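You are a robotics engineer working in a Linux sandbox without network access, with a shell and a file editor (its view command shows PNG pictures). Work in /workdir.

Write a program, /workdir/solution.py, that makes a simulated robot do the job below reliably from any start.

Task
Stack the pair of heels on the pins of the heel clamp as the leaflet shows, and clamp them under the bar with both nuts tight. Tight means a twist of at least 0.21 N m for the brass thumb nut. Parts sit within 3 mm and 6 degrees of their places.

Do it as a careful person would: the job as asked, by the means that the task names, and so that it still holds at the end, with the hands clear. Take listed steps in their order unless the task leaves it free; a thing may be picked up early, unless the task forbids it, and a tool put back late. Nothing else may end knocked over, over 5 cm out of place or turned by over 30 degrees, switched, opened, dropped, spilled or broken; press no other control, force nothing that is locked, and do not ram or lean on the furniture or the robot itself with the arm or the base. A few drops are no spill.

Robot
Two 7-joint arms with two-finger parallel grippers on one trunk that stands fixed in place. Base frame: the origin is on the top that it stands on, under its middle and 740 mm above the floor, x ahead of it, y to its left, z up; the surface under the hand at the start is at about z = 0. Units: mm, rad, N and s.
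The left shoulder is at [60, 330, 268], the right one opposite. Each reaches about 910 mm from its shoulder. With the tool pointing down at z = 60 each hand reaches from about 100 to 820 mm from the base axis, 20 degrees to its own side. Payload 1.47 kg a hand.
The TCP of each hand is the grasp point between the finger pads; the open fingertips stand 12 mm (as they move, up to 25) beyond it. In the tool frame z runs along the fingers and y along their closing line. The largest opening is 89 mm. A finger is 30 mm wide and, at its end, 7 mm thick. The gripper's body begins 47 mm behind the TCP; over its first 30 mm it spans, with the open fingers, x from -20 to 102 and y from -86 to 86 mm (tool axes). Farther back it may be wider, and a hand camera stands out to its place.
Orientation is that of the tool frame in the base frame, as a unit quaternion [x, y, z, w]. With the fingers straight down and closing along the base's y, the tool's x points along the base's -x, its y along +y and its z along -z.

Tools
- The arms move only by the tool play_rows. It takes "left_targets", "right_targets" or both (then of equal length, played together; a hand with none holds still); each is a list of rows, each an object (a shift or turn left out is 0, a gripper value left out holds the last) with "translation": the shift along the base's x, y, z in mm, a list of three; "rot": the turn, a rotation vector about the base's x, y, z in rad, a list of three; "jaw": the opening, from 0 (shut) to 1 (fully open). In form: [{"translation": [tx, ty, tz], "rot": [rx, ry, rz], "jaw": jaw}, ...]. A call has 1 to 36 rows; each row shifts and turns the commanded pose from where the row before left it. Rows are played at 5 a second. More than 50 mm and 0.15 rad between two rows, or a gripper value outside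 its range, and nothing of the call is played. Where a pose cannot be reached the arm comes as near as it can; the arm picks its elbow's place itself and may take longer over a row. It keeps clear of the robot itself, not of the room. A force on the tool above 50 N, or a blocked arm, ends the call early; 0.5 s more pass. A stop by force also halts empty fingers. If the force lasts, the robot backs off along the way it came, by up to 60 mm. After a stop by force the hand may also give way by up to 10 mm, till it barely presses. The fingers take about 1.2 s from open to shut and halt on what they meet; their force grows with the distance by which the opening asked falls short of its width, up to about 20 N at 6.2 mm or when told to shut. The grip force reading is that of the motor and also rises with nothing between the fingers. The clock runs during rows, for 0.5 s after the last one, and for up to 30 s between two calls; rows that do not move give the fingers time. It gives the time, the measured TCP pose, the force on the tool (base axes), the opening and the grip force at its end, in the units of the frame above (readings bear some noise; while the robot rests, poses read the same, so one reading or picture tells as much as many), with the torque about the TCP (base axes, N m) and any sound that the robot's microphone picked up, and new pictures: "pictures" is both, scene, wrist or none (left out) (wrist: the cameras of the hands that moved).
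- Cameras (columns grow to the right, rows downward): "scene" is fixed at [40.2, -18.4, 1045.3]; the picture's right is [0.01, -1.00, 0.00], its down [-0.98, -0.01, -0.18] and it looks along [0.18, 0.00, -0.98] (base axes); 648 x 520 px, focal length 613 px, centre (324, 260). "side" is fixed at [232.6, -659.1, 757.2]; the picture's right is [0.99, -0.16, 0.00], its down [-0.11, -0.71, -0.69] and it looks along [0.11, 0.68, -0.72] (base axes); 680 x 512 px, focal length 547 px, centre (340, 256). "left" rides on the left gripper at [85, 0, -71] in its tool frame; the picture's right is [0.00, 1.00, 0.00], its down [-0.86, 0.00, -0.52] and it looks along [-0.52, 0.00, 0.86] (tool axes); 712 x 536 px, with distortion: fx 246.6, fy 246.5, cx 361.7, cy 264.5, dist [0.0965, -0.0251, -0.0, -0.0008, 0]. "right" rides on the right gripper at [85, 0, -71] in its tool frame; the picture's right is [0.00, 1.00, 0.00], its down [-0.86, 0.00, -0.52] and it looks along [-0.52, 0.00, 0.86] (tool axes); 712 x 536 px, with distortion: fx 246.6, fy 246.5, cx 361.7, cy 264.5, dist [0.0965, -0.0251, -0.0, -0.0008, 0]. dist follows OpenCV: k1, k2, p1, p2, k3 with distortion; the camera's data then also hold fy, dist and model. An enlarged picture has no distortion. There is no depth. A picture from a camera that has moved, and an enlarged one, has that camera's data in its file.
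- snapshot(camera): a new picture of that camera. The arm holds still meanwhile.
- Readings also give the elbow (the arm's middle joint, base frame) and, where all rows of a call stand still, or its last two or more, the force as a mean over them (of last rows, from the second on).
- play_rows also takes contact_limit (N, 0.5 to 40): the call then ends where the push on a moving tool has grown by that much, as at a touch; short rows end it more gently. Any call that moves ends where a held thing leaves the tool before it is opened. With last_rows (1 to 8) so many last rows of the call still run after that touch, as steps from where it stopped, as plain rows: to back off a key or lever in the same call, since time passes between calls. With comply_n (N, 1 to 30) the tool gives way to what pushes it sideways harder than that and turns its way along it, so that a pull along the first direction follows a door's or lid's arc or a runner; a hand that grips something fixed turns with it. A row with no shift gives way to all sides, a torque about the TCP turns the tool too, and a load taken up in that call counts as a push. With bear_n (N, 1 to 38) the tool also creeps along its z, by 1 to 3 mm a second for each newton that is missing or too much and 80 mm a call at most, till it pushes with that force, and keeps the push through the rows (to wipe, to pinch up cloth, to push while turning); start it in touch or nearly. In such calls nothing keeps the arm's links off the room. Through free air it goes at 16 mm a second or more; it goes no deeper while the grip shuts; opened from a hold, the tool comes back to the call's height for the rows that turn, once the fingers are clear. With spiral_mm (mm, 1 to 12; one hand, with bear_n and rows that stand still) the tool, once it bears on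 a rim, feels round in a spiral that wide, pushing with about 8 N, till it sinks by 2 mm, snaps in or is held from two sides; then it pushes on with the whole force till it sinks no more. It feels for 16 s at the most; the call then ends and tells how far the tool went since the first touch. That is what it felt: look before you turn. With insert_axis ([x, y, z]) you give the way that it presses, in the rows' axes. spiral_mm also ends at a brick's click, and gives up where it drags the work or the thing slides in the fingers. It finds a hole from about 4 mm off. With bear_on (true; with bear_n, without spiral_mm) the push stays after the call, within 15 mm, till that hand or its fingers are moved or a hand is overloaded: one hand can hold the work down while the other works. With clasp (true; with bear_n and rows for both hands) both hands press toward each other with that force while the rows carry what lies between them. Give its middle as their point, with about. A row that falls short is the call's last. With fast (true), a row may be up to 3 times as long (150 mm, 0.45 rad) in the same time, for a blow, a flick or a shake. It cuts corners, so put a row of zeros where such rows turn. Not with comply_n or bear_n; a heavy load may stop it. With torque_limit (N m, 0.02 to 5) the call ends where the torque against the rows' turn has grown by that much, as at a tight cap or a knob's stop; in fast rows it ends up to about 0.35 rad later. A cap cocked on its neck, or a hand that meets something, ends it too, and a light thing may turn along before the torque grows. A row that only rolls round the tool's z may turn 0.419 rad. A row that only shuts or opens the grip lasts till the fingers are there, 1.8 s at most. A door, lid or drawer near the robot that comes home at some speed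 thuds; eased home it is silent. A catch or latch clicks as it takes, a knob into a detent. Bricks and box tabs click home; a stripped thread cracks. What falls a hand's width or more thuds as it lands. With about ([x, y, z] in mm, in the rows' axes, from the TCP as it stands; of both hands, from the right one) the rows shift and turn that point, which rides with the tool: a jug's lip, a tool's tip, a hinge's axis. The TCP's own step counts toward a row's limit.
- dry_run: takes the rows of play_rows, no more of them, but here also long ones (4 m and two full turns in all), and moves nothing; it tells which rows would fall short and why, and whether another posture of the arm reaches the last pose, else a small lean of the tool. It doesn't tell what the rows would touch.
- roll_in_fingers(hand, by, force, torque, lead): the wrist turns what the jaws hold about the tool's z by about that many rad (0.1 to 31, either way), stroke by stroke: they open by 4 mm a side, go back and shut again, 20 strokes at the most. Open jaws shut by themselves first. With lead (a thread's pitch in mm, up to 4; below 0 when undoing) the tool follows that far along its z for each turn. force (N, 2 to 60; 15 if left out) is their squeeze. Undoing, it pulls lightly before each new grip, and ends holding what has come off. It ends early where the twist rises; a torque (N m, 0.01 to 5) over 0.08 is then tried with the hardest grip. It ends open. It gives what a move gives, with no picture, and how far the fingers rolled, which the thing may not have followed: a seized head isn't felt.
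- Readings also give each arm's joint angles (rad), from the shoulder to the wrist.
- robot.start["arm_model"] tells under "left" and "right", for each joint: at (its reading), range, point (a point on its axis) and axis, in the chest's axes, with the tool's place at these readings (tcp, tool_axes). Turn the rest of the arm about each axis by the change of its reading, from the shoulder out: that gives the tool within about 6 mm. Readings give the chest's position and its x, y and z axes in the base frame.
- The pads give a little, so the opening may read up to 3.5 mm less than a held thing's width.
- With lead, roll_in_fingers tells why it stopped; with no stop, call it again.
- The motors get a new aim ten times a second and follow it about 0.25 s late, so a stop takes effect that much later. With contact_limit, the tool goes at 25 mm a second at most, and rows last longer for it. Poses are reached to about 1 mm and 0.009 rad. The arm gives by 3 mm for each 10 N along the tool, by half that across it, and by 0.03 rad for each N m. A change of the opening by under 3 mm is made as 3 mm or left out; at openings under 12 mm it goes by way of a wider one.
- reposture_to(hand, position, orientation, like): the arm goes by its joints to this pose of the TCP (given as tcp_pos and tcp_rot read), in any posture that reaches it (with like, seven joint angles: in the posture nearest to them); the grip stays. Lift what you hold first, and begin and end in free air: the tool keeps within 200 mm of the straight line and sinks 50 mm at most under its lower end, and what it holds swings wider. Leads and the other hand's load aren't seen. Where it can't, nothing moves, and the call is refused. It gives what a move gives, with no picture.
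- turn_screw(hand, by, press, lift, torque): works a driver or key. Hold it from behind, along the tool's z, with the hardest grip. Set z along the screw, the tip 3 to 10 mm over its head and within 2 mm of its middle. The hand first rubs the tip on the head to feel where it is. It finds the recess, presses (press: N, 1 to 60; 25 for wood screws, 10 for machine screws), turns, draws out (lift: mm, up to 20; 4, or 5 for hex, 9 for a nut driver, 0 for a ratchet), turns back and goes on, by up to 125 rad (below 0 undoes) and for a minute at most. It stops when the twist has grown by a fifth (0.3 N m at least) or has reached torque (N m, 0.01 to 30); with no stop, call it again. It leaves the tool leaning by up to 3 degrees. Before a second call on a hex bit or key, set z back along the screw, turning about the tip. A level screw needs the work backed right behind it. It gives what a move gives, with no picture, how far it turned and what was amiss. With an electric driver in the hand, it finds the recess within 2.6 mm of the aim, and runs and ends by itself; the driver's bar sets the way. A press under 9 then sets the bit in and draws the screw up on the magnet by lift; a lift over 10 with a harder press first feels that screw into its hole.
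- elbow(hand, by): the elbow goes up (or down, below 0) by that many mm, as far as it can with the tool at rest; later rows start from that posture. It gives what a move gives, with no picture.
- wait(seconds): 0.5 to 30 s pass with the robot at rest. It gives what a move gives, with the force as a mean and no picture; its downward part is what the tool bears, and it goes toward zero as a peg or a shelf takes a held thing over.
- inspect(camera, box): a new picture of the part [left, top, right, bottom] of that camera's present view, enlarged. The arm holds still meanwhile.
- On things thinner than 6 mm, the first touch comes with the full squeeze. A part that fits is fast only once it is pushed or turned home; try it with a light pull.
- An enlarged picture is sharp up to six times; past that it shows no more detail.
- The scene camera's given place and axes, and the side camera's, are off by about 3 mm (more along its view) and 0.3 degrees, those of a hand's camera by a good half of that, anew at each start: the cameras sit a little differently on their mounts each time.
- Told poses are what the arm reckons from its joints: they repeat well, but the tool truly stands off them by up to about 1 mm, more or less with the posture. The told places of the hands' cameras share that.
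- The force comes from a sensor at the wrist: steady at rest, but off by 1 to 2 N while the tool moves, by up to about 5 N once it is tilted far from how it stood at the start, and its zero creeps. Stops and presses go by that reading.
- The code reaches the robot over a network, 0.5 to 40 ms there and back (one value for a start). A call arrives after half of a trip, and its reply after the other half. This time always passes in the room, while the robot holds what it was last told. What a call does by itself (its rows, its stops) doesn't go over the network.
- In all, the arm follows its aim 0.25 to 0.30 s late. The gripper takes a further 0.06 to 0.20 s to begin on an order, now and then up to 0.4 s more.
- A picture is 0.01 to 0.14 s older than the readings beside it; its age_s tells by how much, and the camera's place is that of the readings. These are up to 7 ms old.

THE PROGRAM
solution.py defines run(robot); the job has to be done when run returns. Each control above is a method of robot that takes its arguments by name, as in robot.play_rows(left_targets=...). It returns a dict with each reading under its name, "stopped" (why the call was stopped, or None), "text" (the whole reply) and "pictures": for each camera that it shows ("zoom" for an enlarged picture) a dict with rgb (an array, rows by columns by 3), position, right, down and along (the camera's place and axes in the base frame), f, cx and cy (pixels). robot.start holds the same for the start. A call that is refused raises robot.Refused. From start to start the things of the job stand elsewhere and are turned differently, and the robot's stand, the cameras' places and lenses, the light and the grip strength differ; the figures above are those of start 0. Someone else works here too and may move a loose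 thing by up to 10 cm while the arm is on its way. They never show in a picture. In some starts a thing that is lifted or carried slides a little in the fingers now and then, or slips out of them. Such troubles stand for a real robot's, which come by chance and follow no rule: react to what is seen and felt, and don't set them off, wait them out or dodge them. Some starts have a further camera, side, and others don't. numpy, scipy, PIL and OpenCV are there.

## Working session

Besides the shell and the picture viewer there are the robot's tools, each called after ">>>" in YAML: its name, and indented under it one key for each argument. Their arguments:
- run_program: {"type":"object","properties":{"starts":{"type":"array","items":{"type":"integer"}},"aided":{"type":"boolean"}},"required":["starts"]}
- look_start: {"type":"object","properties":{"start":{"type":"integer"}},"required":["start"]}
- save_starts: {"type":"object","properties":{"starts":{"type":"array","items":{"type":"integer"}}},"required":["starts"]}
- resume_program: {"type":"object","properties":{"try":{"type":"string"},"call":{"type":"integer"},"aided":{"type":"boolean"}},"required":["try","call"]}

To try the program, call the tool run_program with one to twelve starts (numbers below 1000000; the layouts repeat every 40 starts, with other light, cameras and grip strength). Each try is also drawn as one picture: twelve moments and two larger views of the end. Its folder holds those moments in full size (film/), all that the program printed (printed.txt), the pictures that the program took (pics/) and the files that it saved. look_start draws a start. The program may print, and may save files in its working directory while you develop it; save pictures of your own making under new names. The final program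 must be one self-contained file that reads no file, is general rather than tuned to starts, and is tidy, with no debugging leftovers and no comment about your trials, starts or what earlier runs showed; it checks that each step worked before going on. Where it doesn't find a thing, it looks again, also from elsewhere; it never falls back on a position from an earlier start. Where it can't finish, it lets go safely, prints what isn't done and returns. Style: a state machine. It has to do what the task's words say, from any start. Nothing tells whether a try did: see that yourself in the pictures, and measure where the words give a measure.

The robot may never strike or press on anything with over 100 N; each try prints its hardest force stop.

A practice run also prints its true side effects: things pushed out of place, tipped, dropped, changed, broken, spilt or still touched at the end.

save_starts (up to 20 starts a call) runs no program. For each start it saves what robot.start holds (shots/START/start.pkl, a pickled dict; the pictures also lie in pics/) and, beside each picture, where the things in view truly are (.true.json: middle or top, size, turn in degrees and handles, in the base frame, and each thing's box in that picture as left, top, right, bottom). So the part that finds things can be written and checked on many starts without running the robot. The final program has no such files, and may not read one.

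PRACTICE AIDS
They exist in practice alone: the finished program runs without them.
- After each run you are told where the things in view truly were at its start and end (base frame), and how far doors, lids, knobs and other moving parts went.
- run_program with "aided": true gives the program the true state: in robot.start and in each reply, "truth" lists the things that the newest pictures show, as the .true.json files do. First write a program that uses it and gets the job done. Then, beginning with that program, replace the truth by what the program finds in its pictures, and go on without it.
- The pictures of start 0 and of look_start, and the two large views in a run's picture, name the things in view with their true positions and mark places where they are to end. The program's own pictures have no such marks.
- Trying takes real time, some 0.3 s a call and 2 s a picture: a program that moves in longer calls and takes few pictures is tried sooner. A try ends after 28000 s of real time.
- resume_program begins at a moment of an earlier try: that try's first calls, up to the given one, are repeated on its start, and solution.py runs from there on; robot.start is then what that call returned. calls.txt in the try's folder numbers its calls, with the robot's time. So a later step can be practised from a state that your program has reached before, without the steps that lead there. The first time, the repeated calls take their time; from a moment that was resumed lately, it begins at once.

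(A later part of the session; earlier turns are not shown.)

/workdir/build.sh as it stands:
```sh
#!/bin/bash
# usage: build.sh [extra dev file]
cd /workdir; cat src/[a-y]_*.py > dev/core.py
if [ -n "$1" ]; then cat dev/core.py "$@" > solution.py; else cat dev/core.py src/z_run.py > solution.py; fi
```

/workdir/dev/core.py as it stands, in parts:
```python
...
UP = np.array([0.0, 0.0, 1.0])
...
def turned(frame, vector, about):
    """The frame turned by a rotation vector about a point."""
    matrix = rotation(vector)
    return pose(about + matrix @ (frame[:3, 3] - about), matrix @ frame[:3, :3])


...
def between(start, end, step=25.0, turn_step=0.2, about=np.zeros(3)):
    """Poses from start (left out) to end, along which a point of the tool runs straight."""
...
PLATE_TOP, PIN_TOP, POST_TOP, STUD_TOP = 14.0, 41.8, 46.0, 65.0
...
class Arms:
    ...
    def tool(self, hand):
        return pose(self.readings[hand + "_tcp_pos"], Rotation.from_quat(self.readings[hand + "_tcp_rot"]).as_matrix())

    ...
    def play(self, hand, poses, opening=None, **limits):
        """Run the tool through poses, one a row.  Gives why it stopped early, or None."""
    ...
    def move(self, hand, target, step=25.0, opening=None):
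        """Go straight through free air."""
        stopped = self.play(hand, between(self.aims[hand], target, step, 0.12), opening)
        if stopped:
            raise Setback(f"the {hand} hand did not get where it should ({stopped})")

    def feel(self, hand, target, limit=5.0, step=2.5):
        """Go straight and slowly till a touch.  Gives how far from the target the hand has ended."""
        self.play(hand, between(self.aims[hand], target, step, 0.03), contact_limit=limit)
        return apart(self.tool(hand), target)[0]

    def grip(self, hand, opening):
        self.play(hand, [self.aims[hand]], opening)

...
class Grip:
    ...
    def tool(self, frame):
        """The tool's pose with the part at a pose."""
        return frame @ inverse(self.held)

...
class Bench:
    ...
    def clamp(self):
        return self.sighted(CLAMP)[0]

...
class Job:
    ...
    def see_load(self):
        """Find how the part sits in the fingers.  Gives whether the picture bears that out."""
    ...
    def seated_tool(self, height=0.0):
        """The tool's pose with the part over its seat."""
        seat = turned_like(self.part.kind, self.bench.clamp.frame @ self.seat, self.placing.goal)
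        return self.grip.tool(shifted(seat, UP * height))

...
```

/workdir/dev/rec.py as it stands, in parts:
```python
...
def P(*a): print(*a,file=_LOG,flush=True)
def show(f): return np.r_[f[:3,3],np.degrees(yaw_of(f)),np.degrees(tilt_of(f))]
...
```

```bash
cd /workdir && grep -v "fit assembly" runs/032_start270/log.txt | grep -B8 -A14 "no clear way" | cut -c1-170; for s in 261 266 270; do echo "--- $s"; grep -v "fit assembly" runs/032_start$s/log.txt | grep -B12 "has shifted" | grep "==\|fit thumb\|contact_limit" | cut -c1-200; done; grep -v "fit assembly" runs/032_start268/log.txt | grep -B28 "did not go down" | grep "==\|fit thumb\|contact_limit" | cut -c1-170
```

```text
   c302 t482.9 play r n5 d[ 0.    0.   55.24] r[0. 0. 0.]  -> [213.3, 44.1, 116.4] F[0.1, 0.7, 0.3] T[-0.11, 0.01, 0.01] o52.4 g0.1 
== check c302 t482.9 cpu122 rubber tip 
   fit rubber tip v[107] [216.25  45.42  38.5  -89.25   0.12] sup0.80 seen0.79 moved[ 0.27 -0.09  0.18] 0.7
== choose c303 t482.9 cpu122 rubber tip 
== choose c303 t482.9 cpu122 rubber tip 
== examine c303 t482.9 cpu124 rubber tip left grip0.0 cost1.8
   c304 t486.7 repo r   -> [404.3, -109.3, 284.0] F[-0.1, 1.0, -0.3] T[-0.15, -0.02, 0.03] o52.4 g0.0 
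   c305 t488.7 repo r   -> [368.0, -345.7, 475.1] F[-0.7, 1.0, -0.6] T[-0.13, -0.04, 0.07] o52.4 g0.1 
!! Setback there is no clear way for the left arm
== recover c305 t488.7 cpu124 rubber tip 
== choose c305 t488.7 cpu124 rubber tip 
== examine c305 t488.7 cpu125 rubber tip right grip0.0 cost2.5
   c306 t492.9 repo r   -> [415.2, 104.3, 504.1] F[-1.6, 0.3, 2.2] T[-0.35, -0.01, -0.23] o52.4 g0.0 
   c307 t495.4 repo r   -> [94.5, -198.0, 127.5] F[0.7, 0.7, 0.5] T[-0.1, 0.1, 0.01] o52.4 g0.0 
   c308 t496.5 play r n1 d[0. 0. 0.] r[0. 0. 0.] jaw62  -> [94.6, -197.8, 127.9] F[0.5, 0.6, 0.5] T[-0.09, 0.07, 0.0] o62.3 g0.0 
   fit rubber tip v[108] [  93.27 -195.41    0.48  110.78    0.18] sup0.94 seen1.00 moved[-3.04  1.56 -2.7 ] 0.8
   c310 t497.9 play r n3 d[ -1.37   2.45 -64.6 ] r[-0.2  0.5  0.2]  -> [93.7, -195.8, 63.7] F[0.3, 0.5, 0.8] T[-0.07, 0.03, 0.0] o62.3 g0.0 
   fit rubber tip v[109] [  93.06 -195.62    0.31  110.76    0.03] sup0.95 seen1.00 moved[-0.21 -0.2  -0.17] 0.2
== grasp c311 t497.9 cpu126 rubber tip 
   c312 t499.0 play r n1 d[-0.03 -0.06 -4.17] r[-0.1  0.2 -0. ]  -> [93.5, -195.5, 59.2] F[0.3, 0.6, 0.6] T[-0.08, 0.04, 0.0] o62.3 g0.0 
   c313 t501.9 play r n12 d[ -0.02  -0.01 -34.  ] r[ 0.  0. -0.] {'contact_limit': 5.0} -> [93.2, -195.3, 25.5] F[0.0, 0.7, 0.6] T[-0.1, -0.01, 0.0] o62.3 g0.1 
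   c314 t503.8 play r n1 d[0. 0. 0.] r[0. 0. 0.] jaw0  -> [93.4, -195.0, 26.2] F[0.2, 0.2, 0.9] T[-0.09, 0.03, 0.01] o46.0 g25.8 
   c315 t504.5 play r n1 d[ 0.  0. 10.] r[-0.  0.  0.]  -> [93.5, -195.1, 35.9] F[0.2, 0.6, 0.2] T[-0.09, 0.03, 0.0] o46.0 g25.2 
--- 261
== align c360 t581.0 cpu146 thumb nut 
   fit thumb nut v[123] [272.43  74.2   96.57 103.76   0.15] sup0.89 seen0.86 moved[ 0.4  -0.86  1.2 ] 0.4
   fit thumb nut v[125] [271.53  74.97  69.87 103.25   0.49] sup0.91 seen0.86 moved[ 0.    0.03 -0.01] 0.2
== insert c365 t582.6 cpu147 thumb nut 
   c367 t585.6 play r n7 d[ 0.  0. -7.] r[0. 0. 0.] {'contact_limit': 4.0} -> [271.0, 75.8, 96.1] F[1.2, 0.0, 0.8] T[0.01, 0.09, -0.11] o28.4 g27.9 stopped in row 6 (right hand): the force on the tool
   c368 t587.2 play r n5 d[ 0.11 -0.3   4.21] r[ 0.1  0.2 -0. ] {'contact_limit': 4.0} -> [270.8, 75.7, 100.0] F[0.4, -0.4, 0.9] T[0.05, 0.07, 0.0] o27.6 g28.9 
   fit thumb nut v[127] [271.55  74.52  67.82 109.02   0.17] sup0.95 seen0.78 moved[ 0.02 -0.15 -0.15] 5.8
--- 266
   c357 t586.3 play l n7 d[ 0.  0. -7.] r[0. 0. 0.] {'contact_limit': 4.0} -> [345.3, 45.6, 96.4] F[0.6, 0.2, 0.7] T[0.0, 0.04, 0.0] o28.0 g28.0 stopped in row 6 (left hand): the force on the tool cha
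   c358 t587.7 play l n4 d[-0.54 -0.85  3.14] r[-0.2 -0.1 -0. ] {'contact_limit': 4.0} -> [344.4, 44.4, 99.2] F[0.0, 0.3, 0.5] T[-0.03, 0.01, 0.0] o27.5 g27.8 
   fit thumb nut v[124] [346.87  45.94  66.71  13.26   0.52] sup0.97 seen0.78 moved[ 0.06  0.04 -0.1 ] 0.2
   c361 t590.5 play l n7 d[ 0.  0. -7.] r[-0.  0. -0.] {'contact_limit': 4.0} -> [345.2, 44.6, 96.8] F[-0.2, 0.4, 0.7] T[0.02, 0.06, -0.01] o28.0 g28.0 stopped in row 6 (left hand): the force on the t
   c362 t591.6 play l n3 d[0.41 0.03 2.84] r[ 0.3 -0.2 -0.2] {'contact_limit': 4.0} -> [345.4, 44.2, 99.4] F[0.1, 0.3, 0.4] T[-0.06, 0.01, 0.0] o28.0 g27.9 
   fit thumb nut v[125] [348.7   46.69  66.97  12.72   2.72] sup0.95 seen0.83 moved[0.61 0.56 0.03] 2.4
   c365 t594.1 play l n7 d[ 0.  0. -7.] r[-0.  0. -0.] {'contact_limit': 4.0} -> [344.8, 45.0, 97.3] F[0.4, 0.1, 0.9] T[-0.01, 0.0, 0.01] o28.0 g27.7 stopped in row 4 (left hand): the force on the too
   c366 t595.3 play l n3 d[-0.65  0.65  2.45] r[-0.2  0.2  0.4] {'contact_limit': 4.0} -> [343.7, 46.2, 99.0] F[1.9, 0.0, 0.5] T[-0.01, -0.02, 0.0] o28.0 g27.9 
   fit thumb nut v[126] [347.77  48.34  65.65  14.98   4.8 ] sup0.96 seen0.81 moved[ 1.66  0.73 -0.78] 4.8
--- 270
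   fit thumb nut v[146] [ 215.83  106.32   70.93 -119.76    0.5 ] sup0.87 seen0.82 moved[ 0.01 -0.14  0.12] 0.3
== insert c480 t823.9 cpu157 thumb nut 
   c482 t826.8 play l n7 d[ 0.  0. -7.] r[0. 0. 0.] {'contact_limit': 4.0} -> [215.4, 107.6, 96.6] F[-0.6, -0.1, -0.1] T[0.05, -0.04, -0.03] o27.6 g27.6 stopped in row 6 (left hand): the force on the 
   c483 t828.4 play l n5 d[ 0.22 -0.23  4.08] r[0.5 0.3 0.1] {'contact_limit': 4.0} -> [215.4, 107.0, 100.8] F[-0.3, -0.5, -0.6] T[0.07, -0.04, -0.02] o27.6 g27.8 
   fit thumb nut v[148] [ 215.48  106.18   68.53 -118.59    0.59] sup0.87 seen0.78 moved[-0.05 -0.16 -0.19] 0.4
   c486 t831.0 play l n7 d[ 0.  0. -7.] r[0. 0. 0.] {'contact_limit': 4.0} -> [216.4, 108.0, 97.0] F[-0.6, -0.2, -0.2] T[0.05, -0.08, -0.02] o27.6 g28.1 stopped in row 5 (left hand): the force on the 
   c487 t832.3 play l n4 d[ 0.19 -0.33  3.86] r[-0.3 -0.  -0.2] {'contact_limit': 4.0} -> [216.7, 107.1, 100.8] F[-0.6, -0.1, -0.4] T[0.02, -0.08, -0.01] o27.6 g27.3 
   fit thumb nut v[149] [ 216.66  105.05   68.46 -118.86    3.08] sup0.86 seen0.78 moved[-0.19 -1.05 -0.07] 3.2
   fit thumb nut v[191] [ 188.8  -225.05   94.66   11.84    0.44] sup0.91 seen1.00 moved[ 0.2   0.32 -1.32] 0.4
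   fit thumb nut v[193] [ 187.41 -226.67   70.66   12.14    0.5 ] sup0.91 seen1.00 moved[-0.09  0.01 -0.  ] 0.5
== insert c611 t1057.6 cpu241 thumb nut 
   c613 t1060.5 play r n7 d[ 0.  0. -7.] r[ 0. -0.  0.] {'contact_limit': 4.0} -> [187.2, -226.4, 91.7] F[0.4, 0.6, -3.2] T[-0.06, -0.04, -0.01] o30.1 g27.7 stopped in ro
   c614 t1062.0 play r n5 d[ 0.15 -0.06  4.41] r[-0.1 -0.4  0.2] {'contact_limit': 4.0} -> [186.8, -226.4, 96.1] F[-0.1, 0.2, -0.5] T[-0.04, 0.01, -0.01] o30.1 g28.3 
   fit thumb nut v[195] [ 187.1  -226.13   68.7    12.72    0.39] sup0.91 seen1.00 moved[0.12 0.08 0.15] 0.3
   c617 t1064.7 play r n7 d[ 0.  0. -7.] r[-0.  0.  0.] {'contact_limit': 4.0} -> [188.0, -226.0, 91.6] F[-0.4, -0.2, 0.3] T[0.02, -0.01, -0.01] o30.1 g27.9 stopped in ro
   c618 t1066.3 play r n5 d[ 0.34 -0.6   4.36] r[-0.   0.4 -0. ] {'contact_limit': 4.0} -> [188.4, -227.0, 96.4] F[0.1, 0.1, -0.7] T[-0.02, 0.03, -0.01] o30.1 g27.6 
   fit thumb nut v[196] [ 188.06 -227.2    69.16   11.85    1.91] sup0.88 seen1.00 moved[-0.37 -0.51  0.15] 1.8
   c621 t1069.0 play r n7 d[ 0.  0. -7.] r[0. 0. 0.] {'contact_limit': 4.0} -> [186.5, -226.6, 91.4] F[0.3, 0.0, 0.4] T[-0.02, 0.02, -0.02] o30.1 g27.4 stopped in row 7 (
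   c622 t1070.5 play r n5 d[-0.04  0.47  4.4 ] r[ 0.1 -0.1  0. ] {'contact_limit': 4.0} -> [186.5, -226.3, 95.8] F[0.0, 0.0, -0.9] T[0.0, 0.0, -0.01] o30.1 g27.5 
   fit thumb nut v[197] [ 186.79 -225.87   68.58   12.46    0.25] sup0.91 seen1.00 moved[0.12 0.1  0.03] 0.5
   c625 t1073.2 play r n7 d[ 0.  0. -7.] r[-0.  0. -0.] {'contact_limit': 4.0} -> [187.6, -226.9, 91.3] F[-0.1, 0.2, 0.3] T[0.01, 0.0, -0.02] o30.1 g28.0 stopped in row 7
   c626 t1074.7 play r n5 d[ 0.02 -0.75  4.48] r[-0.2 -0.3 -0.2] {'contact_limit': 4.0} -> [187.3, -227.4, 96.1] F[-0.3, 0.0, -0.2] T[-0.02, -0.03, -0.01] o30.1 g27.7 
   fit thumb nut v[198] [ 187.55 -227.11   68.91   12.9     0.44] sup0.91 seen1.00 moved[-0.    0.01  0.03] 0.1
   c629 t1077.4 play r n7 d[ 0.  0. -7.] r[-0.  0. -0.] {'contact_limit': 4.0} -> [187.6, -226.5, 91.6] F[-0.1, -0.2, 0.2] T[0.02, -0.01, -0.02] o30.1 g27.9 stopped in ro
   c630 t1078.9 play r n5 d[0.02 0.75 4.15] r[ 0.1  0.2 -0.2] {'contact_limit': 4.0} -> [187.6, -225.9, 95.5] F[-0.1, -0.1, -0.8] T[0.02, -0.02, -0.01] o30.1 g28.2 
   fit thumb nut v[199] [ 187.81 -225.65   68.38   12.5     0.73] sup0.90 seen1.00 moved[-0.04 -0.04  0.07] 0.5
   c633 t1081.5 play r n7 d[ 0.  0. -7.] r[-0.  0. -0.] {'contact_limit': 4.0} -> [186.8, -226.9, 91.5] F[0.2, 0.1, 0.3] T[-0.04, 0.04, -0.01] o30.1 g27.9 stopped in row 
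   c634 t1083.0 play r n5 d[-0.37 -0.49  4.18] r[ 0.  -0.   0.2] {'contact_limit': 4.0} -> [186.5, -227.2, 95.1] F[0.2, -0.1, -0.6] T[0.0, 0.03, -0.02] o30.1 g27.9 
   fit thumb nut v[200] [ 187.04 -226.23   67.98   11.92    1.38] sup0.90 seen1.00 moved[0.31 0.52 0.  ] 1.8
```

```bash
cd /workdir && grep -B62 -A32 "did not go down" runs/032_start268/log.txt | grep -v "fit assembly v\[19[5-9]\|fit assembly v\[200" | awk 'NR<=22 || NR>=44' | cut -c1-190
```

```text
   c584 t1013.5 play l n2 d[-0.   -0.   -0.01] r[ 0. -0. -2.]  -> [393.3, -180.4, 83.8] F[0.5, 0.1, 0.2] T[0.01, 0.02, 0.22] o27.5 g27.8 
   c585 t1014.5 play l n2 d[-0.   -0.   -0.01] r[ 0. -0. -2.]  -> [393.3, -180.4, 83.8] F[0.1, -0.4, -0.1] T[-0.02, -0.05, 0.26] o27.5 g27.4 
   c586 t1015.4 play l n2 d[-0.   -0.   -0.01] r[-0. -0. -2.]  -> [393.4, -180.4, 83.8] F[-0.6, 0.0, 0.2] T[-0.05, -0.03, 0.3] o27.5 g28.0 
   c587 t1016.3 play l n2 d[-0.   -0.   -0.01] r[ 0. -0. -2.]  -> [393.4, -180.4, 83.8] F[-0.3, -0.4, 0.2] T[-0.01, -0.09, 0.29] o27.5 g28.8 
   c588 t1017.2 play l n2 d[-0.   -0.   -0.01] r[ 0.  0. -2.]  -> [393.4, -180.4, 83.8] F[0.2, -0.4, -0.2] T[0.01, 0.01, 0.44] o27.5 g28.5 
   c589 t1018.2 play l n1 d[0. 0. 0.] r[0. 0. 0.] jaw37  -> [393.4, -180.4, 83.7] F[0.2, 0.1, 0.0] T[-0.01, -0.01, 0.03] o36.8 g0.1 
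   c590 t1019.3 play l n3 d[ 0.    0.   34.62] r[0. 0. 0.]  -> [393.1, -180.3, 117.9] F[0.2, 0.3, -0.3] T[-0.03, -0.01, 0.0] o36.8 g0.1 
== choose c590 t1019.3 cpu225 thumb nut 
== examine c590 t1019.3 cpu234 thumb nut right grip0.0 cost2.0
   c591 t1029.7 repo l   -> [396.4, 3.8, 306.7] F[0.3, -0.1, -0.4] T[0.02, 0.0, 0.03] o36.8 g0.1 
   c592 t1032.2 repo l   -> [367.7, 344.8, 474.7] F[0.1, -0.3, -0.2] T[0.04, -0.01, 0.0] o36.8 g0.1 
   c593 t1034.8 repo r   -> [301.5, -431.3, 134.8] F[0.3, 0.2, 0.0] T[-0.04, 0.05, -0.02] o30.1 g0.1 
   c594 t1035.7 play r n1 d[0. 0. 0.] r[0. 0. 0.] jaw43  -> [301.6, -431.5, 135.9] F[0.5, 0.0, 0.0] T[-0.02, 0.08, -0.01] o42.9 g0.1 
   fit thumb nut v[189] [ 301.05 -430.99    9.03   25.27    0.55] sup0.87 seen1.00 moved[-0.05  1.24  0.1 ] 0.2
   fit thumb nut v[189] [ 301.05 -430.98    9.05   25.24    0.54] sup0.87 seen1.00 moved[-0.    0.01  0.01] 0.0
   c596 t1039.3 play r n3 d[ -0.41   0.92 -61.53] r[-0.2 -0.2  0.2]  -> [301.0, -430.7, 73.2] F[0.2, -0.1, 0.0] T[0.0, 0.03, -0.02] o42.9 g0.1 
   fit thumb nut v[190] [ 301.13 -430.92    8.52   25.19    0.37] sup0.88 seen1.00 moved[ 0.08  0.06 -0.53] 0.2
   fit thumb nut v[190] [ 301.13 -430.93    8.52   25.18    0.38] sup0.88 seen1.00 moved[-0. -0. -0.] 0.0
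== grasp c597 t1039.3 cpu239 thumb nut 
   c598 t1042.7 play r n1 d[-0.01 -0.15 -4.53] r[ 0.2 -0.1 -0.1]  -> [301.1, -430.4, 69.1] F[0.2, 0.0, -0.1] T[-0.03, 0.04, -0.02] o42.9 g0.0 
   c599 t1045.6 play r n12 d[  0.02  -0.22 -34.  ] r[-0.  0. -0.] {'contact_limit': 5.0} -> [300.5, -430.5, 35.2] F[0.0, 0.1, 0.2] T[-0.04, 0.0, -0.01] o42.9 g0.0 
   c600 t1047.0 play r n1 d[0. 0. 0.] r[0. 0. 0.] jaw0  -> [300.7, -430.5, 36.0] F[-0.3, 0.0, 0.1] T[-0.02, 0.0, 0.0] o30.1 g27.6 
   c617 t1064.7 play r n7 d[ 0.  0. -7.] r[-0.  0.  0.] {'contact_limit': 4.0} -> [188.0, -226.0, 91.6] F[-0.4, -0.2, 0.3] T[0.02, -0.01, -0.01] o30.1 g27.9 stopped in row 7 (right hand): th
   c618 t1066.3 play r n5 d[ 0.34 -0.6   4.36] r[-0.   0.4 -0. ] {'contact_limit': 4.0} -> [188.4, -227.0, 96.4] F[0.1, 0.1, -0.7] T[-0.02, 0.03, -0.01] o30.1 g27.6 
   fit thumb nut v[196] [ 188.06 -227.2    69.16   11.85    1.91] sup0.88 seen1.00 moved[-0.37 -0.51  0.15] 1.8
   c620 t1067.1 play r n1 d[-1.88  0.47 -0.15] r[ 1.3 -0.9  0.9]  -> [186.3, -227.0, 95.9] F[0.2, 0.0, -0.5] T[-0.02, 0.02, -0.01] o30.1 g28.0 
   c621 t1069.0 play r n7 d[ 0.  0. -7.] r[0. 0. 0.] {'contact_limit': 4.0} -> [186.5, -226.6, 91.4] F[0.3, 0.0, 0.4] T[-0.02, 0.02, -0.02] o30.1 g27.4 stopped in row 7 (right hand): the for
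   c622 t1070.5 play r n5 d[-0.04  0.47  4.4 ] r[ 0.1 -0.1  0. ] {'contact_limit': 4.0} -> [186.5, -226.3, 95.8] F[0.0, 0.0, -0.9] T[0.0, 0.0, -0.01] o30.1 g27.5 
   fit thumb nut v[197] [ 186.79 -225.87   68.58   12.46    0.25] sup0.91 seen1.00 moved[0.12 0.1  0.03] 0.5
   c624 t1071.3 play r n1 d[ 1.16 -1.52 -0.02] r[-0.2  0.3  0.3]  -> [187.4, -227.4, 95.7] F[0.0, 0.0, -0.7] T[0.0, -0.01, -0.01] o30.1 g28.0 
   c625 t1073.2 play r n7 d[ 0.  0. -7.] r[-0.  0. -0.] {'contact_limit': 4.0} -> [187.6, -226.9, 91.3] F[-0.1, 0.2, 0.3] T[0.01, 0.0, -0.02] o30.1 g28.0 stopped in row 7 (right hand): the f
   c626 t1074.7 play r n5 d[ 0.02 -0.75  4.48] r[-0.2 -0.3 -0.2] {'contact_limit': 4.0} -> [187.3, -227.4, 96.1] F[-0.3, 0.0, -0.2] T[-0.02, -0.03, -0.01] o30.1 g27.7 
   fit thumb nut v[198] [ 187.55 -227.11   68.91   12.9     0.44] sup0.91 seen1.00 moved[-0.    0.01  0.03] 0.1
   c628 t1075.6 play r n1 d[-0.    1.9  -0.03] r[-0.  -0.   0.1]  -> [187.6, -226.4, 96.0] F[-0.2, 0.3, -0.4] T[-0.06, -0.02, -0.02] o30.1 g27.9 
   c629 t1077.4 play r n7 d[ 0.  0. -7.] r[-0.  0. -0.] {'contact_limit': 4.0} -> [187.6, -226.5, 91.6] F[-0.1, -0.2, 0.2] T[0.02, -0.01, -0.02] o30.1 g27.9 stopped in row 6 (right hand): th
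   c630 t1078.9 play r n5 d[0.02 0.75 4.15] r[ 0.1  0.2 -0.2] {'contact_limit': 4.0} -> [187.6, -225.9, 95.5] F[-0.1, -0.1, -0.8] T[0.02, -0.02, -0.01] o30.1 g28.2 
   fit thumb nut v[199] [ 187.81 -225.65   68.38   12.5     0.73] sup0.90 seen1.00 moved[-0.04 -0.04  0.07] 0.5
   c632 t1079.8 play r n1 d[-1.18 -1.64 -0.07] r[ 0.3 -0.2  0.3]  -> [186.1, -226.9, 95.1] F[0.0, -0.3, -0.4] T[0.04, 0.0, -0.02] o30.1 g27.8 
   c633 t1081.5 play r n7 d[ 0.  0. -7.] r[-0.  0. -0.] {'contact_limit': 4.0} -> [186.8, -226.9, 91.5] F[0.2, 0.1, 0.3] T[-0.04, 0.04, -0.01] o30.1 g27.9 stopped in row 6 (right hand): the 
   c634 t1083.0 play r n5 d[-0.37 -0.49  4.18] r[ 0.  -0.   0.2] {'contact_limit': 4.0} -> [186.5, -227.2, 95.1] F[0.2, -0.1, -0.6] T[0.0, 0.03, -0.02] o30.1 g27.9 
   fit thumb nut v[200] [ 187.04 -226.23   67.98   11.92    1.38] sup0.90 seen1.00 moved[0.31 0.52 0.  ] 1.8
!! Setback the thumb nut did not go down to its seat
== recover c635 t1083.0 cpu242 thumb nut 
   c636 t1084.4 play r n3 d[ 0.   0.  26.5] r[0. 0. 0.]  -> [185.5, -227.7, 122.0] F[0.0, 0.1, -0.8] T[-0.01, 0.0, -0.02] o30.1 g27.6 
== carry c636 t1084.4 cpu242 thumb nut 
   c637 t1085.9 repo r   -> [187.1, -226.8, 123.0] F[0.1, -0.1, -1.2] T[-0.01, 0.03, -0.01] o30.1 g27.7 
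== align c637 t1085.9 cpu242 thumb nut 
   fit thumb nut v[201] [ 187.44 -226.74   95.82  -17.3     0.31] sup0.86 seen1.00 moved[-0.07 -0.01 -0.04] 0.2
   fit assembly v[202] [ 289.87 -204.33   -0.41   12.49    0.32] sup0.60 seen0.61 moved[ 0.02 -0.84 -0.28] 0.23
   c640 t1087.2 play r n2 d[  0.03   0.   -25.94] r[ 0.   0.  -0.2]  -> [187.0, -226.5, 97.3] F[-0.3, 0.0, -0.4] T[-0.01, -0.04, -0.01] o30.1 g27.7 
   fit thumb nut v[203] [ 187.32 -226.3    70.16  -17.39    0.17] sup0.87 seen1.00 moved[ 0.02 -0.02  0.04] 0.2
   fit assembly v[204] [ 289.53 -203.69   -0.34   12.59    0.41] sup0.61 seen0.54 moved[-0.34  0.64  0.07] 0.14
== insert c642 t1087.2 cpu243 thumb nut 
   c643 t1088.3 play r n1 d[-0.23  0.52 -1.32] r[ 0.   0.1 -0.1]  -> [187.0, -226.0, 96.1] F[-0.2, 0.3, -0.8] T[-0.05, -0.01, -0.01] o30.1 g27.2 
   c644 t1090.1 play r n7 d[ 0.  0. -7.] r[0. 0. 0.] {'contact_limit': 4.0} -> [187.3, -226.1, 91.3] F[-0.1, 0.2, -0.1] T[-0.03, 0.0, -0.01] o30.1 g28.2 stopped in row 6 (right hand): the fo
   c645 t1091.2 play r n5 d[-0.4  -0.17  4.44] r[-0.3  0.  -0. ] {'contact_limit': 4.0} -> [187.3, -226.1, 91.3] F[-0.2, 0.1, -0.4] T[-0.03, -0.01, 0.0] o30.1 g28.4 stopped in row 3 (right h
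   c646 t1092.2 play r n1 d[0. 0. 0.] r[0. 0. 0.] jaw37  -> [187.3, -226.3, 91.1] F[-0.3, 0.3, 0.0] T[-0.06, -0.04, -0.01] o36.8 g0.1 
   c647 t1093.3 play r n3 d[ 0.    0.   27.35] r[0. 0. 0.]  -> [187.0, -226.4, 118.6] F[0.1, 0.1, -0.3] T[-0.04, 0.03, -0.01] o36.8 g0.0 
== check c647 t1093.3 cpu243 thumb nut 
   fit thumb nut v[205] [ 187.35 -226.09   64.1   -17.33    0.45] sup0.88 seen1.00 moved[-0.27 -0.19 -0.06] 0.3
   fit thumb nut v[205] [ 187.35 -226.09   64.1   -17.34    0.44] sup0.88 seen1.00 moved[0. 0. 0.] 0.0
== choose c648 t1093.3 cpu245 thumb nut 
== engage c648 t1093.3 cpu245 thumb nut 
   c649 t1102.1 repo r   -> [351.1, 31.9, 287.6] F[-0.9, 1.0, 0.8] T[-0.19, -0.05, -0.15] o36.8 g0.0 
   c650 t1104.1 repo r   -> [326.2, -39.9, 503.4] F[-0.7, 0.8, -0.2] T[-0.06, -0.04, -0.06] o36.8 g0.0 
   c651 t1105.7 repo r   -> [399.5, -189.7, 445.8] F[-0.1, 0.3, -0.4] T[-0.04, -0.01, -0.01] o36.8 g0.1 
   c652 t1107.1 repo r   -> [367.9, -345.3, 475.1] F[1.2, -0.3, -0.5] T[0.05, 0.19, -0.04] o36.8 g0.0 
   c653 t1109.3 repo l   -> [410.4, 124.9, 440.5] F[-0.2, 0.1, -0.1] T[-0.02, -0.07, 0.03] o36.8 g0.1 
   c654 t1113.2 repo l   -> [187.3, -226.1, 144.4] F[0.2, 0.0, 0.1] T[-0.02, -0.02, 0.04] o36.8 g0.2 
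   c655 t1113.9 play l n1 d[0. 0. 0.] r[0. 0. 0.] jaw37  -> [187.4, -226.0, 144.2] F[0.2, 0.1, 0.0] T[-0.03, -0.02, 0.03] o36.8 g0.0 
   fit thumb nut v[206] [ 187.74 -225.68   64.68   12.46    0.42] sup0.91 seen1.00 moved[0.38 0.41 0.58] 12.5
   c657 t1115.0 play l n2 d[  0.44   0.42 -32.  ] r[ 0.  0. -0.]  -> [187.9, -226.0, 111.5] F[0.2, -0.1, -0.1] T[-0.01, -0.04, 0.03] o36.8 g0.0 
   fit thumb nut v[207] [ 187.98 -225.77   64.3    12.48    0.24] sup0.90 seen1.00 moved[ 0.24 -0.1  -0.38] 12.5
   c659 t1117.5 play l n9 d[  0.24  -0.1  -20.38] r[0. 0. 0.] {'contact_limit': 5.0} -> [187.5, -225.6, 91.6] F[-0.1, 0.1, 0.1] T[-0.01, -0.07, 0.04] o36.8 g0.1 
```

```bash
cd /workdir && cat dev/resume.py; cat > dev/p_thread.py <<'EOF'
def go(job):
    arms,hand=job.arms,job.hand
    entry=STUD_TOP-job.seat[2,3];axis=(job.bench.clamp.frame@job.seat)[:3,3]
    def at(h,deg): return turned(job.seated_tool(h),UP*np.radians(deg),axis)
    def pulled(deg): return arms.feel(hand,at(entry+3.5,deg),4.0,1.0)>2.2
    def turn(deg):
        t=turned(arms.aims[hand],UP*np.radians(deg),axis);return arms.play(hand,between(arms.aims[hand],t,5,.08),torque_limit=.12)
    for yaw,twist,push in ((0,0,4),(0,0,4),(0,-15,4),(0,0,8),(-15,0,4),(-30,0,4),(15,0,4),(30,0,4),(0,0,4),(0,-5,4),(0,-15,4),(-60,0,4),(15,-15,4)):
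        try:
            arms.move(hand,at(entry+3.5,yaw));job.see_load();arms.move(hand,at(entry+3.5,yaw))
            arms.feel(hand,at(entry-3.5,yaw),push,1.0);nut=arms.tool(hand)@job.grip.held
            s=turn(twist) if twist else None
            now=yaw+twist;c=pulled(now);out=f'yaw{yaw} twist{twist} push{push} nut{show(nut)} stop={s} caught={c}'
            n=0
            while c and n<8:
                turn(10);now+=10;n+=1;c=pulled(now)
            print(out,'free after',n*10,'still' if c else '');P(out,n)
            if c: break
        except Setback as e: print('setback',e);break
EOF
ls runs/032_start268/ | grep insert | tail -3; grep -n "^ *61[01]\b\|^61[01]" runs/032_start268/calls.txt | cut -c1-150
```

```text
# usage: resume.py RUN CALL [script]  -> builds solution.py that restores the Job saved at that call
import sys,glob,base64,subprocess
run,call=sys.argv[1],int(sys.argv[2])
f=sorted(glob.glob(f'/workdir/runs/{run}/s{call:04d}_*.pkl'),key=lambda p:__import__('os').path.getmtime(p))[-1];state=f.split(f's{call:04d}_')[1][:-4]
body=open(sys.argv[3]).read() if len(sys.argv)>3 else f"def main(job): job.run(job.{state})\n"
open('/tmp/res.py','w').write(f"\n\n{body}\n\ndef run(robot):\n    job=restore(robot,{base64.b64encode(open(f,'rb').read())!r})\n    main(job)\n")
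subprocess.run(['/workdir/build.sh','dev/rec.py','/tmp/res.py']);
t=[l for l in open(f'/workdir/runs/{run}/log.txt') if l.startswith(f'== {state} c{call} ')][-1].split()[3][1:]
print(f,state,'calls at that time:',[l.strip() for l in open(f'/workdir/runs/{run}/calls.txt') if l.split()[1]==t])
s0514_insert.pkl
s0611_insert.pkl
s0642_insert.pkl
610:610 995.7 s play_rows
611:611 997.6 s play_rows
```

```bash
cd /workdir && sed -i 's/^def go(job)/def main(job)/' dev/p_thread.py && python3 dev/resume.py 032_start268 611 dev/p_thread.py
```

```text
/workdir/runs/032_start268/s0611_insert.pkl insert calls at that time: ['648 1057.6 s play_rows', '649 1057.6 s inspect']
```

>>> resume_program:
  try: "032_start268"
  call: 649

```text
start 268: the program ran to its end; ended at 1171 s after 111 calls; force stops 0; side effects: hl nut0 is still touched; picture: runs/033_start268/film.png
truly, at the start (base frame, mm): heel clamp middle [290.0, -204.0, 32.0], turned 12.0 degrees; wide heel lift middle [259.0, -69.0, 4.0], turned 38.0 degrees; wide heel lift middle [394.0, 140.0, 12.0], turned -167.0 degrees; medium heel lift middle [381.0, 14.0, 12.0], turned -95.0 degrees; medium heel lift middle [293.0, 106.0, 12.0], turned -98.0 degrees; narrow heel lift middle [292.0, 14.0, 12.0], turned -87.0 degrees; narrow heel lift middle [204.0, 106.0, 12.0], turned -83.0 degrees; rubber heel tip middle [210.0, -342.0, 9.0], turned -28.0 degrees; rubber heel tip middle [283.0, -363.0, 12.0], turned 1.0 degrees; clamp bar middle [293.0, -475.0, 13.0], turned 0.0 degrees; brass thumb nut middle [301.0, -431.0, 17.0], turned 115.0 degrees; brass thumb nut middle [401.0, -393.0, 17.0], turned -90.0 degrees; yellow cloth middle [356.0, -679.0, 16.0], its own corners [[312.0,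 -683.0, 19.0], [338.0, -794.0, 1.0], [311.0, -631.0, 11.0], [391.0, -608.0, 5.0]], 23% lying open; heel leaflet middle [543.0, -189.0, 133.0], turned -92.0 degrees; lift board middle [293.0, 60.0, 4.0], turned -90.0 degrees; clamp parts board middle [293.0, -430.0, 4.0], turned -90.0 degrees
truly, at the end (base frame, mm): heel clamp middle [290.0, -205.0, 32.0], turned 12.0 degrees; wide heel lift middle [247.0, -210.0, 18.0], turned 13.0 degrees; wide heel lift middle [333.0, -191.0, 18.0], turned 12.0 degrees; medium heel lift middle [247.0, -212.0, 26.0], turned 12.0 degrees; medium heel lift middle [333.0, -193.0, 26.0], turned 13.0 degrees; narrow heel lift middle [247.0, -213.0, 34.0], turned 12.0 degrees; narrow heel lift middle [332.0, -194.0, 34.0], turned 13.0 degrees; rubber heel tip middle [247.0, -214.0, 42.0], turned 13.0 degrees; rubber heel tip middle [333.0, -195.0, 42.0], turned 12.0 degrees; clamp bar middle [291.0, -204.0, 51.0], turned -168.0 degrees; brass thumb nut middle [188.0, -226.0, 77.0], turned 91.0 degrees; brass thumb nut middle [297.0, -311.0, 9.0], turned 153.0 degrees; clamp parts board middle [293.0, -430.0, 4.0], turned -90.0 degrees; lift board middle [303.0, 57.0, 4.0], turned -91.0 degrees; heel leaflet middle [543.0, -189.0, 133.0], turned -92.0 degrees
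yaw0 twist0 push4 nut[ 186.96 -226.51   64.     12.66    0.37] stop=None caught=True free after 10 
yaw0 twist0 push4 nut[ 187.09 -225.78   64.34   12.77    0.56] stop=None caught=False free after 0 
yaw0 twist-15 push4 nut[ 187.87 -225.98   64.48   12.73    0.6 ] stop=None caught=True free after 20 
yaw0 twist0 push8 nut[ 187.54 -226.63   63.83   12.59    0.11] stop=None caught=False free after 0 
yaw-15 twist0 push4 nut[ 187.61 -226.58   64.25   -2.13    0.27] stop=None caught=True free after 70 
yaw-30 twist0 push4 nut[ 187.73 -227.04   64.28  -16.41    0.3 ] stop=None caught=False free after 0 
yaw15 twist0 push4 nut[ 187.36 -226.65   64.3    27.62    0.69] stop=None caught=True free after 10 
yaw30 twist0 push4 nut[ 187.31 -227.14   64.26   42.51    0.47] stop=None caught=False free after 0 
yaw0 twist0 push4 nut[ 187.68 -226.16   64.48   12.72    0.09] stop=None caught=True free after 20 
yaw0 twist-5 push4 nut[ 187.47 -226.58   63.99   12.95    0.54] stop=None caught=False free after 0 
yaw0 twist-15 push4 nut[ 187.31 -226.53   64.12   12.59    0.27] stop=None caught=True free after 20 
yaw-60 twist0 push4 nut[ 187.45 -226.72   64.16  -47.57    0.19] stop=None caught=True free after 40 
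yaw15 twist-15 push4 nut[ 187.08 -226.83   64.37   27.3     0.43] stop=None caught=True free after 20
```

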